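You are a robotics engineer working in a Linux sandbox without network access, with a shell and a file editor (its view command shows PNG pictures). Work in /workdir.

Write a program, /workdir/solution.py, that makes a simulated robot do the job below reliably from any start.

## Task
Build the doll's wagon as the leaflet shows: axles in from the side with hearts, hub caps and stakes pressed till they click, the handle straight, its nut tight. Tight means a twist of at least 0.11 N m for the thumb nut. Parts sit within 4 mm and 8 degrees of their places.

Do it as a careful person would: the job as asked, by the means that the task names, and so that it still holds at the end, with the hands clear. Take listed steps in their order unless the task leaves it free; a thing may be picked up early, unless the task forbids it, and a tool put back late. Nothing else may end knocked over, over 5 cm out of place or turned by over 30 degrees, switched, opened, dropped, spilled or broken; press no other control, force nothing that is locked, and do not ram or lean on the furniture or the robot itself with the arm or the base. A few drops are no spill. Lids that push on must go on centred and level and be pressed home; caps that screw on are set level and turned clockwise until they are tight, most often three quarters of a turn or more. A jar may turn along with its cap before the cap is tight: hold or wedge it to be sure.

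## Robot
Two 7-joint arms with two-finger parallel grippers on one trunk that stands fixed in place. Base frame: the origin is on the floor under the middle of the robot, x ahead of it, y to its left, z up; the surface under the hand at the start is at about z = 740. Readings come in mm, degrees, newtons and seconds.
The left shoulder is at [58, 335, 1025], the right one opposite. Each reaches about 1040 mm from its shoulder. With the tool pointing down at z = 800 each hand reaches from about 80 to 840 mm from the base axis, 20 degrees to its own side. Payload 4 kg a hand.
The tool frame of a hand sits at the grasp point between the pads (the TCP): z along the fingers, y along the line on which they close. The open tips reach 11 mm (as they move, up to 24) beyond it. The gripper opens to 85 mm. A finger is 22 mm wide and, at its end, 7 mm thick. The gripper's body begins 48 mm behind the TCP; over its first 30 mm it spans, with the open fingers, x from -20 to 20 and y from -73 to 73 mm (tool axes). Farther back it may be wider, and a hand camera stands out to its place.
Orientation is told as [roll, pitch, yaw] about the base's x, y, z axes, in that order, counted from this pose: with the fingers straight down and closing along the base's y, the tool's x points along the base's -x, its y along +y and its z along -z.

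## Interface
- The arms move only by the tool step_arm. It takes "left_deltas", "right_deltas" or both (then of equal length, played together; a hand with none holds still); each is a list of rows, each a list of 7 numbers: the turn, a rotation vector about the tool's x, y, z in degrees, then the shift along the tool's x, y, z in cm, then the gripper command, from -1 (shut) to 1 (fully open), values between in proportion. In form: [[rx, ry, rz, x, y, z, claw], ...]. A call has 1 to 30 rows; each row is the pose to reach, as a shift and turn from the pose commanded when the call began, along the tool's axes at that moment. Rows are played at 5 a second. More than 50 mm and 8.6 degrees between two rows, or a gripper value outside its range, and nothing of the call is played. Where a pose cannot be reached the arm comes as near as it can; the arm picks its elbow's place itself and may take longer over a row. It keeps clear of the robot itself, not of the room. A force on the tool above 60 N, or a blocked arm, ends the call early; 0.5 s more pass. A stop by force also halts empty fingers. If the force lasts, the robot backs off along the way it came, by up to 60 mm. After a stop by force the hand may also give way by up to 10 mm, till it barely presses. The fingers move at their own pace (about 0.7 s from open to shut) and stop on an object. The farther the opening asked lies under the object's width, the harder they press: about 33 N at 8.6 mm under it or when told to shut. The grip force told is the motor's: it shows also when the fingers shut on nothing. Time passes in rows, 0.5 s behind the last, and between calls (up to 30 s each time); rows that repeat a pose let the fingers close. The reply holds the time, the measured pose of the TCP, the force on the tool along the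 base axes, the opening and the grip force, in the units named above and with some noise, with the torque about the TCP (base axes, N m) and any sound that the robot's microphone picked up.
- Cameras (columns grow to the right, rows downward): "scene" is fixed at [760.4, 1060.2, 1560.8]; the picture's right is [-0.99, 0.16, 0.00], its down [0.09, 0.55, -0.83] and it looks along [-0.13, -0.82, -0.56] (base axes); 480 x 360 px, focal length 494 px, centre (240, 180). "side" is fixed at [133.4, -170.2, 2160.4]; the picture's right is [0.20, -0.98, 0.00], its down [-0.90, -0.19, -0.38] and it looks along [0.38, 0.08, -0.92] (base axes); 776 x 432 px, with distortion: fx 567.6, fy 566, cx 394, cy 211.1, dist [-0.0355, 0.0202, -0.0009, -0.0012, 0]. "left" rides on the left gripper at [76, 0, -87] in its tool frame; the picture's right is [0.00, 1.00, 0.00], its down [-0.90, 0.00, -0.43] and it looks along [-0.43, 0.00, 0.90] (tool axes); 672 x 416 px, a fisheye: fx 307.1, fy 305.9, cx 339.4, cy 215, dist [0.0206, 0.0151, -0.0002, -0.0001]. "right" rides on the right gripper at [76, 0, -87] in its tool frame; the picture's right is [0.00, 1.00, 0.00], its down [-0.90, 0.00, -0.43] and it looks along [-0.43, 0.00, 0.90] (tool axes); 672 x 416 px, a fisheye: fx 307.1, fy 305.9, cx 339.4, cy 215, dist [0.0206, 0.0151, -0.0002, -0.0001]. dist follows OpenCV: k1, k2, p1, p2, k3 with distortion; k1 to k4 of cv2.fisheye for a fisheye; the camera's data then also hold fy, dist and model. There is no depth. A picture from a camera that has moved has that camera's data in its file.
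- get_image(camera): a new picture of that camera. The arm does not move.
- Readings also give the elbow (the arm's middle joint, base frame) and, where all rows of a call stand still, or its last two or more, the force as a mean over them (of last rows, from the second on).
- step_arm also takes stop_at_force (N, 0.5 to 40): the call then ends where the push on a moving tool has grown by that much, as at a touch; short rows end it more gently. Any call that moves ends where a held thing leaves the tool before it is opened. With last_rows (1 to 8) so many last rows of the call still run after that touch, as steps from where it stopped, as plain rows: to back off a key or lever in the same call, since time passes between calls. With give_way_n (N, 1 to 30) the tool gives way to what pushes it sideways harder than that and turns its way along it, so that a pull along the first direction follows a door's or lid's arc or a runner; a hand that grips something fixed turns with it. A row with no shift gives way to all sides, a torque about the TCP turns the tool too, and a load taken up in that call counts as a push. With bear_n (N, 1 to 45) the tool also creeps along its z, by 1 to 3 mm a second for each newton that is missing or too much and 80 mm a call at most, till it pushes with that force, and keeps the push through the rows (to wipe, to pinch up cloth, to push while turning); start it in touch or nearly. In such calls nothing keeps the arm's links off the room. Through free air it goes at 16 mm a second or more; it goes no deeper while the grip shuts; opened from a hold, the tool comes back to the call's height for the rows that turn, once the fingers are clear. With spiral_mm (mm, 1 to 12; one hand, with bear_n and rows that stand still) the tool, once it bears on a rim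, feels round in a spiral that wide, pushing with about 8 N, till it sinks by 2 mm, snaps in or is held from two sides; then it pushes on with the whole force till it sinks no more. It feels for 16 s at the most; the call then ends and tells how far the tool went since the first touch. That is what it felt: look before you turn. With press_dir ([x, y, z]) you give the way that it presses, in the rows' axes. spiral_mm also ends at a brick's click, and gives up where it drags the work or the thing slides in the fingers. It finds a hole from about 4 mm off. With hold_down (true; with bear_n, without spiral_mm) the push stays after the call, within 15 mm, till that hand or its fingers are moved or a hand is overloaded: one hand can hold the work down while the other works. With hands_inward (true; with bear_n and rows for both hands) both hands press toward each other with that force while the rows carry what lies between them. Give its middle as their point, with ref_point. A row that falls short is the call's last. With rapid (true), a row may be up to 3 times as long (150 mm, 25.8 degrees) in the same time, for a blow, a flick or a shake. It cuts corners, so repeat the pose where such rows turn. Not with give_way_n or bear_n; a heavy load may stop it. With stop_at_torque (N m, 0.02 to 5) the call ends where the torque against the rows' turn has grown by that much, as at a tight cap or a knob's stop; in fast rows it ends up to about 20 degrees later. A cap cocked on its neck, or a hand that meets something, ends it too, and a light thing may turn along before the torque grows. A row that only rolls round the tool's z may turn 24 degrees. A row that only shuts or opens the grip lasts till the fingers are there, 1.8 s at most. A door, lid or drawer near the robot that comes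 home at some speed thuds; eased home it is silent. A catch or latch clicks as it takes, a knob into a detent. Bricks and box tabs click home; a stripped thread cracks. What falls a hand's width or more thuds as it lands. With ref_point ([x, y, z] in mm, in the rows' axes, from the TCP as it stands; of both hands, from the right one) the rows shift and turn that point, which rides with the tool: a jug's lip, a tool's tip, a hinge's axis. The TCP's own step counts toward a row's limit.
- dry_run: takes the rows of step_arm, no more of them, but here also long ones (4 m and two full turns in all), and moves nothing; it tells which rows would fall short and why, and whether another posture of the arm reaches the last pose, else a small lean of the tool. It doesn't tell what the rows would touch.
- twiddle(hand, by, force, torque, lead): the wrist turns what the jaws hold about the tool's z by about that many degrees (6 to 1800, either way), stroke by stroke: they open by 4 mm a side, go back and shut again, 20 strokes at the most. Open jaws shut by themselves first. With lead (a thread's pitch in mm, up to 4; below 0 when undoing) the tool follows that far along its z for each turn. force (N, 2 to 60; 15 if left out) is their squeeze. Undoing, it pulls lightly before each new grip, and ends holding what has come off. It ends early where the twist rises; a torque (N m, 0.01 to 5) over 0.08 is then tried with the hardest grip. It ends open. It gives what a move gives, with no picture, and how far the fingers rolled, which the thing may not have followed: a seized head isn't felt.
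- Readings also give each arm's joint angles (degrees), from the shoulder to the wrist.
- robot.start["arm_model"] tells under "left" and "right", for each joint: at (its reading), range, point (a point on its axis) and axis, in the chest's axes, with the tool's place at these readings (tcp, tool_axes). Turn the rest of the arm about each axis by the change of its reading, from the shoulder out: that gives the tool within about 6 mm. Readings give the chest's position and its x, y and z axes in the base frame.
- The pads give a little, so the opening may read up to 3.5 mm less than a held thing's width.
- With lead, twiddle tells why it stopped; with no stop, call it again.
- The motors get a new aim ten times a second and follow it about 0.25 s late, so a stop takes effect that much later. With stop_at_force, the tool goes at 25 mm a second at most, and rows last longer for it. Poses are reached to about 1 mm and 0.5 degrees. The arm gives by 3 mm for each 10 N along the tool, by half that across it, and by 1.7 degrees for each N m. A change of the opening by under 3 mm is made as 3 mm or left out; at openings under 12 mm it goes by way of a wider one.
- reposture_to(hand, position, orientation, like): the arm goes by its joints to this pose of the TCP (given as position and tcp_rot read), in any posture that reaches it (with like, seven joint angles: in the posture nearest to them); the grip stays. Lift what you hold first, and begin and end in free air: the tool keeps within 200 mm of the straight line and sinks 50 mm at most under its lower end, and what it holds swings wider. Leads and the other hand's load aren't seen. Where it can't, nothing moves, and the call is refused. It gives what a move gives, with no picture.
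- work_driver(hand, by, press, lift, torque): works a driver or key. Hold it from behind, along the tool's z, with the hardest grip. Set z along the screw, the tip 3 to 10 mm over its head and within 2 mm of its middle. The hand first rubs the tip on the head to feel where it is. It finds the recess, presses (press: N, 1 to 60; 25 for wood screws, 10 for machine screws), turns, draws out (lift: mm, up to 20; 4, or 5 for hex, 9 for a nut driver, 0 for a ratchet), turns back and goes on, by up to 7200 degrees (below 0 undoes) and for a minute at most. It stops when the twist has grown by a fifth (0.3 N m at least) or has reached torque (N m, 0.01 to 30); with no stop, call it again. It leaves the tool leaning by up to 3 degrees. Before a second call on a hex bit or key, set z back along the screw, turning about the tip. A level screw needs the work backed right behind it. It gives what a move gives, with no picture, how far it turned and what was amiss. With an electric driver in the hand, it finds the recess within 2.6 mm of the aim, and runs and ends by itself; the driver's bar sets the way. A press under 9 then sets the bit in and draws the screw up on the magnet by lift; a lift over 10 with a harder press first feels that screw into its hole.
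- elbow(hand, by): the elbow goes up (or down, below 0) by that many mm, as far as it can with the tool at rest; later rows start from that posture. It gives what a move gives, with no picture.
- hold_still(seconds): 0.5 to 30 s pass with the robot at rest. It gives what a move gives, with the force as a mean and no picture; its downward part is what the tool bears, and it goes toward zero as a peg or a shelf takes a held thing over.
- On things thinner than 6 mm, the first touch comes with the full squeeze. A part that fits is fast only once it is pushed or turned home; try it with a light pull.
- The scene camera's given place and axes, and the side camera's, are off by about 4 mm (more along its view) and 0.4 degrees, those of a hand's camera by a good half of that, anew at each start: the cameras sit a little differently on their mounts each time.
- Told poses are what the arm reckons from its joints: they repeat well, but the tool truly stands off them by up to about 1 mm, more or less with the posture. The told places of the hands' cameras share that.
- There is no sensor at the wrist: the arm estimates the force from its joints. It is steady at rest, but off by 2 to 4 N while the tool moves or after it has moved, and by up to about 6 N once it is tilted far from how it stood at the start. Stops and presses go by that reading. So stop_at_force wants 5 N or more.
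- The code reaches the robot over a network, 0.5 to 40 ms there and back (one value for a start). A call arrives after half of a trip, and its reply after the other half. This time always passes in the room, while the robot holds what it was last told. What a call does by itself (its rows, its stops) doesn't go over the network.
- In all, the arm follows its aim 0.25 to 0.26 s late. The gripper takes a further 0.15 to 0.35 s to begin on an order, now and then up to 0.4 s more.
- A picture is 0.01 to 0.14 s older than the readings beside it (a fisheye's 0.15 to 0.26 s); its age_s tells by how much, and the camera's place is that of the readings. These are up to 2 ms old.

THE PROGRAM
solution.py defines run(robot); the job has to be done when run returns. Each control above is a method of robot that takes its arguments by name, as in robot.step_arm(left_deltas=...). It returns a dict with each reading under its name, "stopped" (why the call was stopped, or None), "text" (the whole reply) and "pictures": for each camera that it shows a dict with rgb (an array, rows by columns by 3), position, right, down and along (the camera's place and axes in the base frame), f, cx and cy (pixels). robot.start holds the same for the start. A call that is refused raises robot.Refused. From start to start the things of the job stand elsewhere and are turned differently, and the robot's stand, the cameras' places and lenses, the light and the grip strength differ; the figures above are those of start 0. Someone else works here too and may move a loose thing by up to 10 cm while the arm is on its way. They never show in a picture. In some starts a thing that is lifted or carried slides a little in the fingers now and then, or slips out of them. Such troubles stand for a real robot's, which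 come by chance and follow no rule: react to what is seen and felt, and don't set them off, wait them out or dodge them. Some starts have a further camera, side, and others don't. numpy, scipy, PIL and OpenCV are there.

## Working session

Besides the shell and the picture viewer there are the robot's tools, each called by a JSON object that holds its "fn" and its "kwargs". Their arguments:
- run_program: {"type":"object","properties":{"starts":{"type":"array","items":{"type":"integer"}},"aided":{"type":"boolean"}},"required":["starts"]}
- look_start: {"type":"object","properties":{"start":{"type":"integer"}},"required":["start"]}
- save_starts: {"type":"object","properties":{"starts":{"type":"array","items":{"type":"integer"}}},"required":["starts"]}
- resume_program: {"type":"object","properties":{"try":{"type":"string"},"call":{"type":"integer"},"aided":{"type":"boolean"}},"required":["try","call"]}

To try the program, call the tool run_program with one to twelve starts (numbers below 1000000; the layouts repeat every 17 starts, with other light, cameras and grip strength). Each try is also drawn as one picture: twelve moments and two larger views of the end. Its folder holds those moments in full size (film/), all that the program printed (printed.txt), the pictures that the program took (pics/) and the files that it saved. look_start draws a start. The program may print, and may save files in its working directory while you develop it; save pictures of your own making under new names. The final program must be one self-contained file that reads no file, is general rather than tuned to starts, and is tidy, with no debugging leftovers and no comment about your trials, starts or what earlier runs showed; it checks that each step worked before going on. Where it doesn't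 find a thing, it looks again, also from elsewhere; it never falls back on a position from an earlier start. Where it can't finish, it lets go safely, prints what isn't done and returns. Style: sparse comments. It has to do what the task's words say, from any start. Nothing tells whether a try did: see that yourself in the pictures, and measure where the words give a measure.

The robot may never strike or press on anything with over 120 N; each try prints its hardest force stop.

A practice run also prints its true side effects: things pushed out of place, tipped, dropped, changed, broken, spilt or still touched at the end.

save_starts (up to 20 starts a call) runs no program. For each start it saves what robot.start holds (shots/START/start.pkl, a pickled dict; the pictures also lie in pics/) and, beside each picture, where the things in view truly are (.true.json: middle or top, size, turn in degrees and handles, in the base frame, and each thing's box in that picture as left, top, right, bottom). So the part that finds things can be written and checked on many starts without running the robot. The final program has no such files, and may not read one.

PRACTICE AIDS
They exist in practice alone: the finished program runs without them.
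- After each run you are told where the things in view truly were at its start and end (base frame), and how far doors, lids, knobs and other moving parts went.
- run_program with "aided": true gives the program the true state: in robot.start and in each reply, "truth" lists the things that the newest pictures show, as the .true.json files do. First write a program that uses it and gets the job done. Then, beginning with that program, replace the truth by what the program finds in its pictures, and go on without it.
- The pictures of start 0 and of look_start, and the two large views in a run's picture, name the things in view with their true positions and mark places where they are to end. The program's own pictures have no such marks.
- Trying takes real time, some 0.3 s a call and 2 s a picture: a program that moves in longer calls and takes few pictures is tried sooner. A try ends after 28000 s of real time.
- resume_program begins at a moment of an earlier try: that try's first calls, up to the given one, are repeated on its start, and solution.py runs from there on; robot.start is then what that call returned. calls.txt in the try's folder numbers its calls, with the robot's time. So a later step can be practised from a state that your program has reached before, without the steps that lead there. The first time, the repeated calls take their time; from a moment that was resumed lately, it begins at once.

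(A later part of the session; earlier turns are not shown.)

```bash
cd /workdir && cat src/b_vision.py
```

```text
class Thing:
    """A part or fixture. Its pose T counts from what it is on: the room, a hand or another thing."""

    def __init__(self, kind, T, on=None, solids=None):
        self.kind, self.T, self.on = kind, T, on
        self.solids = solids or SHAPES[kind]
        corners = np.vstack([s.corners for s in self.solids])
        self.centre = (corners.min(0) + corners.max(0)) / 2

    def base(self, view=None):
        return np.eye(4) if self.on is None else self.on.pose(view)

    def pose(self, view=None):
        return self.base(view) @ self.T

    def middle(self):
        return put(self.pose(), self.centre)

    def move_to(self, on):
        T = self.pose()
        self.on = on
        self.T = inv(self.base()) @ T

    def rides(self, other):
        return self is other or self.on is other or isinstance(self.on, Thing) and self.on.rides(other)

    def pieces(self, view=None):
        T = self.pose(view)
        return [(s, T) for s in self.solids]


def first_hit(origin, rays, pieces):
    """For each ray the index of the nearest piece it meets (-1 for none) and the distance."""
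    who, depth = np.full(len(rays), -1), np.full(len(rays), np.inf)
    for i, (solid, T) in enumerate(pieces):
        start = (origin - T[:3, 3]) @ T[:3, :3]
        local = rays @ T[:3, :3]
        to = solid.centre - start
        near = np.flatnonzero(to @ to - (local @ to) ** 2 < solid.radius ** 2)
        if len(near):
            slope = local[near] @ solid.planes[:, :3].T + 1e-12
            t = -(solid.planes[:, :3] @ start + solid.planes[:, 3]) / slope
            enter, leave = np.where(slope < 0, t, -np.inf).max(1), np.where(slope > 0, t, np.inf).min(1)
            hit = (enter < leave) & (enter > 0) & (enter < depth[near])
            who[near[hit]], depth[near[hit]] = i, enter[hit]
    return who, depth


def separation(pieces, others, enough=40.0):
    """The smallest gap between two sets of pieces, up to `enough`; negative where they overlap."""
    pieces, others = ([p for p in group if not p[0].paint] for group in (pieces, others))
    if not pieces or not others:
        return enough
    centres = np.array([put(T, s.centre) for s, T in pieces])
    radii = np.array([s.radius for s, _ in pieces])
    for b, B in others:
        back = inv(B)
        bound = b.distance(put(back, centres)) - radii
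        for i in np.argsort(bound):
            if bound[i] >= enough:
                break
            a, A = pieces[i]
            enough = min(enough, b.distance(put(back @ A, a.skin)).min())
            if b.radius < 200:
                enough = min(enough, a.distance(put(inv(A) @ B, b.skin)).min())
    return enough


# ---------------------------------------------------------------- seeing

def ramp(x, low, high):
    return np.clip((x - low) / (high - low), 0, 1)


def sample(image, uv):
    uv = uv.astype(np.float32)
    return cv2.remap(image, uv[..., 0], uv[..., 1], cv2.INTER_LINEAR, borderMode=cv2.BORDER_REPLICATE)


class View:
    """A hand camera's picture, balanced so that the table is a neutral 1."""

    def __init__(self, hand, picture, hands):
        self.hand = hand
        self.tools = {h: h.T for h in hands}
        self.arms = [piece for h in hands for piece in h.pieces()]
        self.focal = np.array([picture["f"], picture["fy"]])
        self.centre = np.array([picture["cx"], picture["cy"]])
        self.bend = np.r_[np.asarray(picture["dist"])[3::-1], 1]
        rgb = np.asarray(picture["rgb"], np.float32)
        self.size = np.array(rgb.shape[1::-1])
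        few = cv2.blur(rgb, (5, 5))[::4, ::4].reshape(-1, 3) + 1
        few = few[few.sum(1) > np.percentile(few.sum(1), 50)]
        tint = few / few.mean(1, keepdims=True)
        if hand.tint is None:
            hand.tint = np.median(tint, 0)
        plain = norm(tint - hand.tint, axis=1) < 0.1
        white = np.median(few[plain], 0) if plain.sum() > 300 else hand.tint * np.median(few.mean(1))
        self.rgb = (rgb / white).astype(np.float32)
        self.maps = {}

    def pose(self):
        return self.tools[self.hand] @ self.hand.mount

    def lens(self, points):
        r = norm(points[..., :2], axis=-1, keepdims=True) + 1e-9
        t = np.arctan2(r, points[..., 2:])
        return points[..., :2] / r * t * np.polyval(self.bend, np.minimum(t * t, 2)) * self.focal + self.centre

    def project(self, points):
        return self.lens(put(inv(self.pose()), points))

    def rays(self, uv):
        xy = (uv - self.centre) / self.focal
        t = r = norm(xy, axis=-1, keepdims=True) + 1e-9
        for _ in range(6):
            t = r / np.polyval(self.bend, t * t)
        return np.concatenate([xy / r * np.sin(t), np.cos(t)], -1) @ self.pose()[:3, :3].T

    def holds(self, uv, margin=4):
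        inside = ((uv > margin) & (uv < self.size - 1 - margin)).all(-1)
        return inside & (norm(uv - self.centre, axis=-1) < 0.48 * self.size[0])

    def likeness(self, colour):
        if colour not in self.maps:
            soft = cv2.GaussianBlur(self.rgb, (0, 0), 0.7) + 0.04
            r, g, b = np.log(soft).transpose(2, 0, 1)
            value = soft.max(2)
            red = ramp(r - g - 0.5 * (g - b), 0.45, 0.95)
            warm = (g - b - 0.3 * np.maximum(r - g, 0)) * (1 - red)
            if colour == "hole":
                image = -np.log(value) / 0.7
            elif colour == "dot":
                image = ramp(value / cv2.morphologyEx(value, cv2.MORPH_CLOSE, np.ones((25, 25))), 0.8, 0.35)
            elif colour == "white":
                around = cv2.medianBlur(np.clip(value * 150, 0, 255).astype(np.uint8), 81) / np.float32(150)
                image = ramp(soft.min(2) / (around + 0.01), 0.85, 1.12)
            else:
                image = {"red": red, "blue": ramp(b - r, 0.25, 0.8), "wood": ramp(warm, 0.08, 0.28),
                         "pale": ramp(warm, 0.05, 0.2) * ramp(warm, 0.55, 0.35) * ramp(value, 0.4, 0.8),
                         "brown": ramp(warm, 0.25, 0.45) * ramp(r - g, 0.12, 0.25),
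                         "brass": ramp(warm, 0.35, 0.75), "yellow": ramp(2 * g - b - r, 0.35, 0.8),
                         "black": ramp(value, 0.55, 0.3) * ramp(warm, 0.35, 0.15) * (1 - red),
                         }.get(colour, 0 * red)
            self.maps[colour] = image.astype(np.float32)
        return self.maps[colour]

    def covered(self, pieces):
        """The mask of the pixels that these pieces fill."""
        mask = np.zeros(self.size[::-1], np.uint8)
        for solid, T in (p for p in pieces if p[0].colour):
            points = put(inv(self.pose()) @ T, solid.skin)
            uv = self.lens(points[unit(points)[:, 2] > 0.2])
            if len(uv) > 2:
                cv2.fillConvexPoly(mask, cv2.convexHull(uv.astype(np.int32)), 1)
        return cv2.dilate(mask, np.ones((7, 7)))

    def outline(self, solid, T):
        """Points round the solid's silhouette (its own frame), their pixels and the outward normals."""
        seen = inv(self.pose()) @ T
        corners = put(seen, solid.corners)
        flat = corners @ frame((0, 0, 0), put(seen, solid.centre), X + 0.01 * Y)[:3, :3]
        flat = flat[:, :2] / np.maximum(flat[:, 2:], 1)
        ring = cv2.convexHull(flat.astype(np.float32) * 1000, returnPoints=False)[:, 0]
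        ring = np.r_[ring, ring[0]]
        run = np.r_[0, np.cumsum(norm(np.diff(unit(corners[ring]), axis=0), axis=1))] * self.focal[0]
        count = int(np.clip(run[-1] / 3, 12, 160))
        at = (np.arange(count) + 0.5) * run[-1] / count
        points, ahead = (np.stack([np.interp(at + d, run, c) for c in solid.corners[ring].T], 1) for d in (0, 0.2))
        uv = self.lens(put(seen, points))
        along = unit(self.lens(put(seen, ahead)) - uv)
        return points, uv, np.stack([along[:, 1], -along[:, 0]], 1)

    def edges(self, thing, scene, reach):
        """Where the picture has the thing's outline: points, normals, matched offsets, found flags, solids."""
        T, origin = thing.pose(self), self.pose()[:3, 3]
        own = [s for s in thing.solids if s.colour not in ("white", "steel")]
        pieces = [(s, T) for s in own] + [(s, T) for s in thing.solids if s not in own]
        pieces += [p for p in scene + self.arms if p[0].colour]
        rings = [self.outline(s, T) for s in own]
        index = np.concatenate([np.full(len(r[0]), i) for i, r in enumerate(rings)])
        points, uv, out = (np.vstack(part) for part in zip(*rings))
        probes = self.rays(np.vstack([uv - 0.8 * out, uv + 2.5 * out]))
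        who, depth = (a.reshape(2, -1) for a in first_hit(origin, probes, pieces))
        colours = np.array([s.colour for s, _ in pieces] + ["table"])
        inner, outer = colours[index], colours[who[1]]
        paint = np.array([s.paint for s in own])[index]
        clear = (depth[1] > norm(put(T, points) - origin, axis=1) - 3) & (inner != outer)
        clear &= (inner != "black") | (outer != "finger")
        keep = (who[0] == index) & clear & self.holds(uv) & (~paint | (who[1] >= 0) & (who[1] < len(thing.solids)))
        points, uv, out, index, inner, outer = (a[keep] for a in (points, uv, out, index, inner, outer))
        if not len(points):
            return points, out, np.zeros(0), np.zeros(0, bool), index

        t = np.arange(-reach - 1.5, reach + 1.6, 0.5)
        line = uv[:, None] + t[:, None] * out[:, None]
        profile = np.zeros(line.shape[:2])
        for colour in set(inner):
            profile[inner == colour] = sample(self.likeness(colour), line[inner == colour])
        for colour in set(outer) & {"red", "yellow", "black"}:
            some = (outer == colour) & (inner != "hole")
            if some.any():
                profile[some] = (profile[some] - sample(self.likeness(colour), line[some])) * 0.6
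        step = np.minimum(profile[:, :-6] - profile[:, 6:], 1.5)
        best = (step * (1 - 0.4 * (t[3:-3] / reach) ** 2)).argmax(1)
        offset = t[3:-3][best]
        found = step[np.arange(len(best)), best] > 0.3
        for _ in range(2):
            rgb = sample(self.rgb, uv[:, None] + (offset[:, None] + np.linspace(-2, 2, 9))[..., None] * out[:, None])
            span = rgb[:, :1] - rgb[:, -1:]
            share = np.clip(((rgb - rgb[:, -1:]) * span).sum(2) / ((span * span).sum(2) + 1e-6), 0, 1)
            offset = offset + np.clip((share.sum(1) - 4.5) * 0.5, -0.8, 0.8)
        return points, out, (uv * out).sum(1) + offset, found, index


FLAT = (15, 15, 0, 0, 0, 10)
FREE = (10, 10, 10, 15, 15, 15)


def fit(things, views, others, give=FLAT, reach=8, tune=False):
    """Moves the things till their outlines match the views; `give` is how far each may go along and about
    the axes of what it is on. With `tune` the camera's mount moves too. Returns the share matched of each."""
    sigma = np.r_[np.tile(give, len(things)), np.array([3, 3, 3, 0.5, 0.5, 0.5]) * tune] + 1e-6
    total = np.zeros(len(sigma))
    for width in (reach, max(reach / 2, 3), 3, 2):
        marks = [(i, v, *v.edges(t, [p for o in others if o is not t for p in o.pieces(v)], width))
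                 for i, t in enumerate(things) for v in views]
        for tolerance in (0.7 * width, 0.45 * width, 0.3 * width):
            H, g = np.diag(sigma ** -2), -total * sigma ** -2
            hits, counts = np.zeros(len(things)), np.zeros(len(things))
            for i, view, points, out, target, found, index in marks:
                thing = things[i]
                to_camera = inv(view.pose()) @ thing.base(view)
                placed = put(thing.T, points)
                seen = put(to_camera, placed)
                now = (view.lens(seen) * out).sum(1)
                slope = np.stack([(view.lens(seen + 0.1 * e) * out).sum(1) - now for e in np.eye(3)], 1) / 0.1
                pull = slope @ to_camera[:3, :3]
                J = np.hstack([pull, np.radians(np.cross(placed - put(thing.T, thing.centre), pull)),
                               -slope, -np.radians(np.cross(seen, slope))])
                error = target - now
                sharp = np.array([3.0 if s.paint else 1.0 for s in thing.solids if s.colour not in ("white", "steel")])
                weight = found * sharp[index] / (1 + (error / tolerance) ** 2) ** 2 / 2
                slots = np.r_[6 * i:6 * i + 6, -6:0]
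                H[np.ix_(slots, slots)] += J.T @ (J * weight[:, None])
                g[slots] += J.T @ (weight * error)
                hits[i] += (found & (abs(error) < 1.3)).sum()
                counts[i] += len(found)
            step = np.linalg.solve(H, g)
            total += step
            for thing, d in zip(things, step.reshape(-1, 6)):
                thing.T = shift(*d[:3]) @ about(put(thing.T, thing.centre), turn(d[3:])) @ thing.T
            if tune:
                views[0].hand.mount = views[0].hand.mount @ shift(*step[-6:-3]) @ turn(step[-3:])
    return hits / np.maximum(counts, 15)


# How each kind lies: its pose over a spot of the table, the colours to look for at their heights, the turns to try.
STANDING = turn(Y * 90)
WHEEL_SLOTS = [shift(x, y, 34) @ STANDING for x in (-28, 28) for y in (-40, 40)]
AXLE_SLOTS = [shift(86.5, y, 21) @ STANDING for y in (-22, 22)]
LIES = {
    "body": (turn(X * 180), {"red": 10, "wood": 50}, range(0, 360, 4)),
    "rack": (shift(), {"brown": 16, "black": 52}, range(0, 180, 4)),
    "cradle": (shift(), {"brown": 12, "pale": 23}, range(0, 360, 3)),
    "block": (shift(), {"brown": 18, "dot": 20}, range(0, 180, 3)),
    "long rail": (shift(), {"white": 10, "dot": 10}, np.arange(0, 180, 1.5)),
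    "short rail": (shift(), {"blue": 7}, range(0, 180, 4)),
    "handle": (shift(-45), {"red": 6}, range(0, 360, 5)),
    "nut": (shift(), {"brass": 9}, [0]),
    "cap": (turn(X * 180), {"blue": 8}, [0]),
    "stake": (shift(23.8, 0, 10.8) @ turn(Y * 82), {"wood": 9}, range(0, 360, 12)),
}
CONTENTS = {"rack": [("wheel", T) for T in WHEEL_SLOTS], "cradle": [("axle", T) for T in AXLE_SLOTS]}
CELL = 2.0


def from_above(views, colour, height, corner, shape, blockers):
    """A map of the colour's likeness at that height over the table, merged from the views."""
    grid = np.dstack([*(np.indices(shape) * CELL + np.reshape(corner, (2, 1, 1))), np.full(shape, TABLE + height)])
    total, weights = np.zeros(shape), np.full(shape, 1e-4)
    for view in views:
        uv = view.project(grid)
        away = view.pose()[:3, 3] - grid
        far = norm(away, axis=2)
        hidden = view.covered(view.arms + [p for t in blockers for p in t.pieces(view)])
        weight = view.holds(uv) * (sample(hidden, uv) == 0) * (away[..., 2] / far) ** 3 * (300 / far) ** 2
        total += weight * sample(view.likeness(colour), uv)
        weights += weight
    return (total / weights).astype(np.float32)


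def stencil(pieces, colour, yaw):
    """Positive where the pieces show the colour from above, negative round that."""
    half = int(max(norm(put(T, s.corners)[:, :2], axis=1).max() for s, T in pieces) / CELL) + 7
    mask = np.zeros((2 * half + 1,) * 2, np.uint8)
    for solid, T in sorted(pieces, key=lambda p: put(p[1], p[0].corners)[:, 2].max()):
        xy = put(turn(Z * yaw) @ T, solid.corners)[:, 1::-1] / CELL + half
        shows = solid.colour == {"dot": "hole"}.get(colour, colour)
        cv2.fillConvexPoly(mask, cv2.convexHull((xy * 16).astype(np.int32)), int(shows), shift=4)
    inner = cv2.erode(mask, np.ones((3, 3))) + 0.3 * mask
    ring = cv2.dilate(mask, cv2.getStructuringElement(cv2.MORPH_ELLIPSE, (9, 9))) - mask
    return (inner / inner.sum() - ring / ring.sum()).astype(np.float32)


def search(kind, views, low, high, blockers=(), most=6):
    """The best matches of a kind between two corners of the table, as (score, pose)."""
    lie, colours, yaws = LIES[kind]
    pieces = [(s, lie) for s in SHAPES[kind]] + [(s, T) for k, T in CONTENTS.get(kind, []) for s in SHAPES[k]]
    pad = len(stencil(pieces, next(iter(colours)), 0)) // 2
    corner = np.asarray(low, float) - pad * CELL
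    shape = tuple((np.subtract(high, low) / CELL).astype(int) + 2 * pad + 1)
    maps = {c: from_above(views, c, h, corner, shape, blockers) for c, h in colours.items()}
    best, best_yaw = np.zeros(np.subtract(shape, 2 * pad)), np.zeros(np.subtract(shape, 2 * pad))
    for yaw in yaws:
        parts = [np.maximum(cv2.matchTemplate(maps[c], stencil(pieces, c, yaw), cv2.TM_CCORR), 0) for c in colours]
        score = np.prod(parts, 0) ** (1 / len(parts))
        best_yaw[score > best] = yaw
        best = np.maximum(best, score)
    found = []
    for _ in range(most):
        i, j = np.unravel_index(best.argmax(), best.shape)
        found.append((best[i, j], level(low[0] + i * CELL, low[1] + j * CELL, best_yaw[i, j]) @ lie))
        cv2.circle(best, (int(j), int(i)), 9, 0, -1)
    return found
```

```bash
cd /workdir && cat src/c_arm.py src/d_rig.py
```

```text
# ---------------------------------------------------------------- arms

MOUNT = frame((76, 0, -87), (-0.4298, 0, 0.9029), Y)
PALM = [box((-20, 20), (-38, 38), (-80, -62), "finger"),
        lathe([(-142, 42), (-85, 44), (-72, 30)], "finger", sides=12),
        lathe([(-340, 48), (-142, 46)], "arm", sides=12),
        Solid([(x, y, z) for x, z in ((56, -88), (94, -70), (110, -104), (95, -190), (40, -205), (40, -130))
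               for y in (-32, 32)])]
FINGERS = {}


def tip_of(width):
    """How far the finger tips reach beyond the TCP at an opening."""
    return np.sqrt(57.5 ** 2 - (width / 2 - 5.5) ** 2) - 33


def gripper(width):
    width = int(round(np.clip(width, 0, 85)))
    if width not in FINGERS:
        w, t = width / 2, tip_of(width)
        outlines = [(11, [(w, t), (w + 7.5, t), (w + 9, t - 37), (w, t - 37)]),
                    (13.5, [(w + 8, t - 25), (w + 31, t - 47), (w + 31, t - 57), (w + 1, t - 48)]),
                    (19.5, [(w + 2, t - 41), (w + 13, t - 41), (20, -80), (7, -80)]),
                    (9, [(w + 31, t - 49), (w + 20, t - 54), (30, -88), (62 + width / 12, -64 - width / 3.5)])]
        FINGERS[width] = [Solid([(x, s * y, z) for y, z in yz for x in (-half, half)], "finger")
                          for half, yz in outlines for s in (-1, 1)]
    return FINGERS[width] + PALM


def spin(axis, degrees):
    return turn(axis * degrees)[:3, :3]


class Hand:
    def __init__(self, start, name):
        self.name = name
        self.side = 1 if name == "left" else -1
        self.mount, self.tint, self.claw, self.busy = MOUNT, None, 1.0, False
        model = start["arm_model"][name]
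        chest = frame(start["chest position"], start["chest axes"][2], start["chest axes"][0])
        self.rest, self.limits = np.array(model["at"]), np.array(model["range"])
        self.points, self.axes = put(chest, model["point"]), unit(np.array(model["axis"]) @ chest[:3, :3].T)
        self.tool = chest @ frame(model["tcp"], model["tool_axes"][2], model["tool_axes"][0])
        straight, (self.shoulder, elbow, wrist) = self.forward(np.zeros(7))
        self.straight, self.stem = straight[:3, :3], norm(straight[:3, 3] - wrist)
        self.signs = np.sign([turn_of(self.forward(e)[0] @ inv(straight)).sum() for e in np.eye(7)])
        self.bones = elbow[2] - self.shoulder[2], wrist[2] - elbow[2]
        self.links = [lathe([(-30, r), (b + 30, r)], "arm", sides=10) for b, r in zip(self.bones, (56, 48))]
        self.read(start)
        self.aim = self.T

    def read(self, reply):
        get = lambda key: np.array(reply[f"{self.name}_{key}"], float)
        self.T = shift(*get("position"))
        self.T[:3, :3] = Rotation.from_euler("xyz", get("tcp_rot"), degrees=True).as_matrix() * [-1, 1, -1]
        self.q, self.width, self.force = get("joint angles"), float(get("grip_width")), get("ft_force")

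    def pose(self, view=None):
        return view.tools[self] if view else self.T

    def forward(self, q):
        """The tool's pose and the places of shoulder, elbow and wrist at these joint angles."""
        T, joints = np.eye(4), []
        for point, axis, by in zip(self.points, self.axes, q - self.rest):
            joints.append(put(T, point))
            T = T @ about(point, turn(axis * by))
        return T @ self.tool, joints[1::2]

    def joints(self, T, swivel=0.0):
        """Joint angles for a pose with the elbow up (swivelled inward by that much); None if out of reach."""
        wrist = aim = T[:3, 3] - self.stem * T[:3, 2]
        a, b = self.bones
        for _ in range(3):
            line = aim - self.shoulder
            d = norm(line)
            if not 200 < d < a + b - 1:
                return None
            up = spin(line / d, self.side * swivel) @ unit(Z - line * line[2] / d ** 2)
            hinge = np.cross(up, line / d)
            upper = spin(hinge, -np.degrees(np.arccos((a * a + d * d - b * b) / (2 * a * d)))) @ line / d
            A = np.column_stack([np.cross(hinge, upper), hinge, upper])
            bend = angle(upper, line - a * upper)
            first, second = (Rotation.from_matrix(M).as_euler("ZYZ", degrees=True)
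                             for M in (A, (A @ spin(Y, bend)).T @ T[:3, :3] @ self.straight.T))
            if abs(first[2]) > 100:
                first = wrap(first * [1, -1, 1] + [180, 0, 180])
            q = np.r_[first, bend, second] * self.signs
            aim = aim + wrist - self.forward(q)[1][2]
        return q

    def strain(self, q):
        """How awkward a posture is: 0 is easy, 1 and more is not to be used."""
        if q is None:
            return 9.0
        room = np.minimum(q - self.limits[:, 0], self.limits[:, 1] - q)
        return max(*(1 - (room - 4) / 20), (45 - q[5]) / 27, (38 - q[3]) / 20, 0)

    def posture(self, T):
        """The easiest of a few postures for a pose, and its strain."""
        best = None, 9.0
        for swivel in (0, -20, 15):
            q = self.joints(T, swivel)
            cost = self.strain(q) + abs(swivel) / 60
            if cost < best[1]:
                best = q, cost
            if q is None or best[1] < 0.3:
                break
        return best

    def pieces(self, T=None, width=None, q=None):
        """The gripper and, where the joint angles are known, the arm."""
        if T is None:
            T, q = self.T, self.q
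        pieces = [(s, T) for s in gripper(self.width if width is None else width)]
        if q is not None:
            joints = self.forward(q)[1]
            pieces += [(s, frame(a, b - a, X + 0.1 * Y)) for s, a, b in zip(self.links, joints, joints[1:])]
        return pieces


def pointing(yaw, tilt=0.0):
    """The tool pointing down, turned by yaw and tilted with its camera side up."""
    return turn(Z * yaw) @ turn(Y * (180 + tilt))


def eased(count):
    """Shares of a way for its rows: evenly spaced but for a gentle start and end."""
    pace = np.minimum(np.minimum(np.arange(count + 3) + 1, np.arange(count + 3)[::-1] + 1) / 2.5, 1)
    return np.cumsum(pace) / pace.sum()


def rows_for(A, B, step=38.0):
    return int(max(norm(B[:3, 3] - A[:3, 3]) / step, norm(turn_of(inv(A) @ B)) / min(7.0, step / 2))) + 1


TOP = Thing("table", shift(), solids=[box((180, 1100), (-1000, 1500), (TABLE - 40, TABLE))])
TRUNK = Thing("trunk", shift(), solids=[box((-200, 150), (-480, 480), (0, 830)), box((-200, 90), (-90, 90), (0, 1700))])


def furniture(block):
    """The walls, the leaflets and the chair kit, which stand round the four-hole block."""
    leaflets = [Solid([(x, y, z) for x, z in ((42, 0), (183, 265), (245, 0)) for y in ys], "paper")
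                for ys in ((-180, 252), (588, 1020))]
    return Thing("room", shift(*block.T[:3, 3]), solids=leaflets + [
        box((-900, 400), (-900, -535), (-700, 1500)), box((250, 600), (-900, 1500), (-700, 1500)),
        box((-220, -120), (476, 666), (0, 160), "rods"), box((-230, 42), (600, 1100), (0, 30))])


class Rig:
    """The two arms in the room: moving without touching, and looking."""

    def __init__(self, robot):
        self.robot = robot
        self.hands = self.left, self.right = [Hand(robot.start, name) for name in ("left", "right")]
        self.things, self.fixed = [], [TRUNK]

    def call(self, control, **arguments):
        reply = getattr(self.robot, control)(**arguments)
        if control != "get_image":
            for hand in self.hands:
                hand.read(reply)
        return reply

    def other(self, hand):
        return self.right if hand is self.left else self.left

    def load(self, hand):
        return [t for t in self.things if t.rides(hand)]

    def obstacles(self, hand, skip=()):
        """What the hand has to miss; an idle other hand does not count, as it can be parked."""
        pieces = [p for t in self.things + self.fixed if not any(t.rides(s) for s in (hand, *skip)) for p in t.pieces()]
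        return pieces + (self.other(hand).pieces() if self.other(hand).busy else [])

    def cost(self, hand, T, width, obstacles):
        """How bad it is for the hand to be at T; infinite if it cannot be."""
        q, strain = hand.posture(T)
        if strain >= 1:
            return np.inf
        pieces = hand.pieces(T, width, q)
        gap = separation(pieces, obstacles, 10)
        return np.inf if gap < 1 or separation(pieces, TOP.pieces(), 1) < 0.5 else strain + 3 / gap - 0.3

    def play(self, paths, **options):
        """Moves each hand through its poses; returns why they stopped short, if they did."""
        for first in range(0, len(next(iter(paths.values()))), 28):
            parts = {hand: [hand.aim] + poses[first:first + 28] for hand, poses in paths.items()}
            rows = {f"{hand.name}_deltas": [[*map(float, turn_of(D)), *map(float, D[:3, 3] / 10), hand.claw]
                                            for D in inv(hand.aim) @ part[1:]] for hand, part in parts.items()}
            reply = self.call("step_arm", **rows, **options)
            touched = "force on the tool changed" in (reply["stopped"] or "")
            for hand, part in parts.items():
                if touched:
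                    fine = [between(A, B, s) for A, B in zip(part, part[1:]) for s in np.linspace(0, 1, 12)]
                    hand.aim = min(fine, key=lambda T: norm(T[:3, 3] - hand.T[:3, 3]))
                elif reply["stopped"] or f"{hand.name} hand out of reach" in reply["text"]:
                    hand.aim = hand.T
                else:
                    hand.aim = part[-1]
            if reply["stopped"]:
                return reply["stopped"]
        return None

    def line(self, hand, T, step=25.0, **options):
        return self.play({hand: [between(hand.aim, T, s) for s in eased(rows_for(hand.aim, T, step))]}, **options)

    def settle(self, hand, T):
        if self.line(hand, T, 20):
            raise Trouble("the arm was stopped")

    def grip(self, hand, width):
        hand.claw = float(np.clip(width / 42.5 - 1, -1, 1))
        self.play({hand: [hand.aim] * 3})

    def leg(self, hand, A, qa, B, qb, steady):
        """Poses and postures from A to B: by the joints, or `steady`, turning only about the vertical."""
        if steady:
            rough = (qb - qa) @ (hand.signs * [1, 0, 0, 0, 0, 0, -1])
            yaw = rough + wrap(heading(B[:3, 1]) - heading(A[:3, 1]) - rough)
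            unturned = about(B[:3, 3], turn(-Z * yaw)) @ B
            count = rows_for(A, unturned, 30) + int(abs(yaw) / 6.5)
            poses = [between(A, unturned, s) for s in eased(count)]
            poses = [about(T[:3, 3], turn(Z * yaw * s)) @ T for T, s in zip(poses, eased(count))]
            postures = [hand.joints(T) for T in poses]
            if any(hand.strain(q) > 1.1 for q in postures) or abs(np.diff([qa, *postures], axis=0))[:, 6].max() > 90:
                return None
            return poses, postures
        rough = [hand.forward(qa + (qb - qa) * s)[0] for s in np.linspace(0, 1, 9)]
        count = int(max(rows_for(a, b, 38 / 10) for a, b in zip(rough, rough[1:])) * 0.8) + 1
        count = max(count, int(max(norm(turn_of(inv(a) @ b)) for a, b in zip(rough, rough[1:])) * 8 / 7) + 1)
        postures = [qa + (qb - qa) * s for s in eased(count)]
        return [hand.forward(q)[0] for q in postures[:-1]] + [B], postures

    def raised(self, hand, T, height):
        """A pose over T, drawn in toward the shoulder as far as need be, and its posture."""
        inward = unit((hand.shoulder - T[:3, 3]) * [1, 1, 0])
        for pull in (0, 50, 100, 160, -60):
            above = shift(*inward * pull + Z * height) @ T
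            q, strain = hand.posture(above)
            if strain < 1:
                return above, q
        return None

    def way(self, hand, T, steady, obstacles):
        """The legs of the first clear way to T, or None."""
        start, goal = (hand.T, hand.q), (T, hand.posture(T)[0])
        load = [(s, inv(hand.T) @ P) for t in self.load(hand) for s, P in t.pieces()]
        width = max(hand.width, 42.5 * (hand.claw + 1))

        def gap(P, q):
            return separation(hand.pieces(P, width, q) + [(s, P @ G) for s, G in load], obstacles, 20)

        ends = [(gap(P, q) - 1.5, P[:3, 3]) for P, q in (start, goal)]
        home = shift(470, 140 * hand.side, 1010) @ (shift(*-T[:3, 3]) @ T if steady else
                                                    pointing(hand.side * np.clip(160 - goal[1][6], 20, 300)))
        routes = [[]] + [[self.raised(hand, P, h) for P, h in ((hand.T, a), (T, b)) if h]
                         for a, b in ((60, 0), (0, 60), (60, 60), (130, 0), (0, 130), (130, 130), (220, 220))]
        routes += [route[:1] + [self.raised(hand, home, 0)] + route[1:] for route in ([], routes[3], routes[6])]
        for route in routes:
            if any(stop is None for stop in route):
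                continue
            stops = [start, *route, goal]
            legs = [self.leg(hand, *a, *b, steady) for a, b in zip(stops, stops[1:])]
            if all(legs) and all(gap(P, q) >= min(18, *(g + 0.2 * norm(P[:3, 3] - p) for g, p in ends))
                                 for leg in legs for P, q in zip(*leg)):
                return legs
        return None

    def travel(self, hand, T, steady=False):
        other = self.other(hand)
        q = hand.posture(T)[0]
        if q is None:
            raise Trouble("a place is out of reach")
        obstacles = self.obstacles(hand) + TOP.pieces()
        near = not other.busy and separation(hand.pieces(T, 85, q), other.pieces(), 130) < 130
        legs = None if near else self.way(hand, T, steady, obstacles + other.pieces())
        if legs is None and not other.busy:
            self.park(other)
            legs = self.way(hand, T, steady, obstacles + other.pieces())
        if legs is None:
            raise Trouble("no clear way")
        for poses, postures in legs:
            for part in np.array_split(np.arange(len(poses)), (len(poses) + 21) // 22):
                stopped = self.play({hand: [poses[i] for i in part]})
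                if stopped:
                    raise Trouble(f"stopped on the way: {stopped}")
                if norm(hand.forward(hand.q)[1][1] - hand.forward(postures[part[-1]])[1][1]) > 60:
                    self.reposture(hand, poses[part[-1]], postures[part[-1]])
                hand.aim = between(hand.aim, hand.T, 1 if norm(hand.aim[:3, 3] - hand.T[:3, 3]) > 1.3 else 0.3)

    def reposture(self, hand, T, q):
        angles = Rotation.from_matrix(T[:3, :3] * [-1, 1, -1]).as_euler("xyz", degrees=True)
        try:
            self.call("reposture_to", hand=hand.name, position=T[:3, 3].tolist(), orientation=angles.tolist(),
                      like=q.tolist())
            hand.aim = T
        except self.robot.Refused:
            pass

    def park(self, hand):
        spot = shift(400, 360 * hand.side, 1000)
        if norm(hand.T[:3, 3] - spot[:3, 3]) > 20:
            yaw = np.clip(180 - hand.q[6], 40, 320)
            other = self.other(hand)
            busy, other.busy = other.busy, True
            try:
                self.travel(hand, spot @ pointing(hand.side * yaw))
            finally:
                other.busy = busy

    def look(self, hand):
        self.call("hold_still", seconds=0.5)
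        return View(hand, self.call("get_image", camera=hand.name)["pictures"][hand.name], self.hands)

    def look_at(self, hand, point, distance, stances):
        """Looks at a point from the first of the (yaw, tilt) stances that the arm can take with ease."""
        obstacles, best = self.obstacles(hand), (np.inf, None)
        for rank, (yaw, tilt) in enumerate(stances):
            T = pointing(yaw, tilt)
            T = shift(*point - put(T @ MOUNT, (0, -0.05 * distance, distance))) @ T
            q, strain = hand.posture(T)
            if strain < 1 and strain + rank / 20 < best[0]:
                if separation(hand.pieces(T, 85, q), obstacles + TOP.pieces(), 15) >= 15:
                    best = strain + rank / 20, T
        if best[1] is None:
            return None
        self.travel(hand, best[1])
        return self.look(hand)

    def scene(self):
        return self.things + self.fixed[1:]
```

```bash
cd /workdir && cat src/e_find.py src/f_handle.py
```

```text
# ---------------------------------------------------------------- finding the parts

KIT = {"body": 1, "rack": 1, "cradle": 1, "long rail": 2, "short rail": 2, "handle": 1, "nut": 1, "cap": 2, "stake": 4}
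FLATS = ("long rail", "short rail", "handle")
TALL = ("body", "wheel", "axle", "rack", "cradle", "block", "room")


class Finder(Rig):
    def of(self, kind):
        return [t for t in self.things if t.kind == kind]

    def candidates(self, kind, views, low, high, skip=None):
        """New things of a kind that the views show in an area, where no known thing lies, the best first."""
        known = [t for t in self.scene() if t is not skip]
        rivals = [p for t in known if kind != "stake" or t.kind not in FLATS for p in t.pieces()]
        for score, T in search(kind, views, low, high, [t for t in known if t.kind in TALL], most=25):
            thing = Thing(kind, T)
            centres = put(T, [s.centre for s in thing.solids])
            if score > 0.3 and all(s.distance(put(inv(P), centres)).min() > 1 for s, P in rivals):
                rivals += thing.pieces()
                yield thing

    def sweep(self, hand, middle):
        """Pictures of the hand's half of the table from above."""
        s = hand.side
        places = [(430, 360 * s, 20), (770, 350 * s, 20), (680, 110 * s, 40), (420, 110 * s, 100)]
        stances = [(turned, tilt) for tilt in (15, 5, -8, -20) for turned in (0, 25, -20, 50)]
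        views = [self.look_at(hand, np.array([x, middle + y, TABLE]), 340, [((yaw + a) * s, b) for a, b in stances])
                 for x, y, yaw in places]
        return [v for v in views if v]

    def survey(self):
        views = [View(h, self.robot.start["pictures"][h.name], self.hands) for h in self.hands]
        views += [self.look_at(h, np.array([680, 110 * h.side - 60, TABLE]), 380, [(30 * h.side, 0)]) for h in self.hands]
        block = next(self.candidates("block", views, (620, -400), (860, 250)), None)
        if block is None:
            raise Trouble("the work place is not in view")
        fit([block], views, [])
        self.things.append(block)
        self.fixed.append(furniture(block))
        middle = block.T[1, 3]
        views += self.sweep(self.left, middle) + self.sweep(self.right, middle)
        self.low, self.high = np.array([230, middle - 520]), np.array([970, middle + 560])
        for kind, count in KIT.items():
            for thing in itertools.islice(self.candidates(kind, views, self.low, self.high), count):
                self.things.append(thing)
                self.things += [Thing(k, thing.T @ T) for k, T in CONTENTS.get(kind, [])]
        if any(len(self.of(kind)) < count for kind, count in KIT.items()):
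            raise Trouble("not all parts were found")
        self.body = self.of("body")[0]
        marks = [t for t in self.things if t.kind in ("body", "block", "cap", *FLATS)]
        for hand in (self.right, self.left):
            s = hand.side
            for yaw, tilt in ((110, -15), (190, 30), (260, -10)):
                stances = [(s * (yaw + a), tilt * b) for b in (1, 0.5, 0) for a in (0, -25, 25)]
                views.append(self.look_at(hand, self.body.middle() + (-30, 30 * s, 0), 230, stances))
            views = [v for v in views if v]
            fit(marks, [v for v in views[2:] if v.hand is hand], self.scene(), (9, 9, 0.5, 0, 0, 5), tune=True)
        for thing in self.things:
            near = sorted(views[2:], key=lambda v: norm(v.pose()[:2, 3] - thing.middle()[:2]))[:6]
            fit([thing], near, self.scene(), FREE if thing.kind == "stake" else FLAT)
        return views


# ---------------------------------------------------------------- handling

class Grip:
    """Where the tool is, in a thing's frame, when the finger tips reach `beyond` past a point of it."""

    def __init__(self, point, along, camera, width, beyond, spare=14, penalty=0.0, aside=0.0):
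        self.T = frame(point, along, camera) @ shift(aside, 0, beyond - tip_of(width))
        self.width, self.opening, self.penalty = width, min(width + spare, 85), penalty


def leaning(down, toward, tilt):
    """The tool's z and x with the camera toward `toward` and that side tilted up."""
    c, s = np.cos(np.radians(tilt)), np.sin(np.radians(tilt))
    return c * down + s * toward, c * toward - s * down


HOVER = shift(0, 0, -65)


class Handler(Finder):
    def plan(self, thing, hands, grips, goals=(None,), where=None):
        """The best hand, grip and goal to take a thing (lying at `where`) and bring it to one of the goals."""
        best, choice = np.inf, None
        start = thing.pose() if where is None else where
        for hand in hands:
            around = self.obstacles(hand, [thing])
            whole = around + [(s, start @ inv(thing.pose()) @ P) for t in self.things if t.rides(thing) for s, P in t.pieces()]
            for grip in sorted(grips, key=lambda g: g.penalty):
                cost = grip.penalty
                for T in (start @ grip.T, start @ grip.T @ HOVER):
                    if cost < best:
                        cost += self.cost(hand, T, grip.opening, whole)
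                for goal in goals:
                    total = cost
                    for T in () if goal is None else (goal @ grip.T, goal @ grip.T @ HOVER):
                        if total < best:
                            total += self.cost(hand, T, grip.opening, around)
                    if total < best:
                        best, choice = total, (hand, grip, goal)
        return choice

    def check(self, thing, views, give=FLAT, reach=10):
        """Fits a thing to the views; where they do not show it, it keeps its pose and False is returned."""
        before = thing.T
        if fit([thing], views, self.scene(), give, reach)[0] < 0.5:
            thing.T = before
            return False
        return True

    def reach(self, hand, thing, grip, give=FLAT):
        """Brings the open fingers round a thing, by sight, and shuts them."""
        self.grip(hand, max(grip.opening, 55))
        self.travel(hand, thing.pose() @ grip.T @ HOVER)
        if not self.check(thing, [self.look(hand)], give):
            raise Trouble(f"the {thing.kind} is not where it was")
        T = thing.pose() @ grip.T
        self.grip(hand, grip.opening)
        self.settle(hand, T @ shift(0, 0, -35))
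        if self.line(hand, T, 10, stop_at_force=12):
            raise Trouble(f"the fingers met something at the {thing.kind}")
        self.grip(hand, 0)
        if not -5 < hand.width - grip.width < 3:
            raise Trouble(f"the fingers missed the {thing.kind}")

    def take(self, hand, thing, grip, give=FLAT):
        self.reach(hand, thing, grip, give)
        error = inv(hand.T) @ thing.pose() @ grip.T
        thing.on = hand
        thing.T = shift(error[0, 3], 0, error[2, 3]) @ turn(Y * turn_of(error)[1]) @ inv(grip.T)

    def lift(self, hand, height):
        if self.line(hand, shift(0, 0, height) @ hand.aim, 15):
            raise Trouble("stopped while lifting")

    def let_go(self, hand, opening, back=HOVER):
        self.grip(hand, opening)
        hand.busy = False
        self.line(hand, hand.aim @ back)

    def set_down(self, hand, thing, goal, opening):
        T = goal @ inv(thing.T)
        self.travel(hand, shift(0, 0, 45) @ T, steady=thing.kind == "body")
        self.settle(hand, shift(0, 0, 8) @ T)
        self.line(hand, shift(0, 0, -1) @ T, 4, stop_at_force=8)
        thing.on, thing.T = None, goal
        self.let_go(hand, opening)
```

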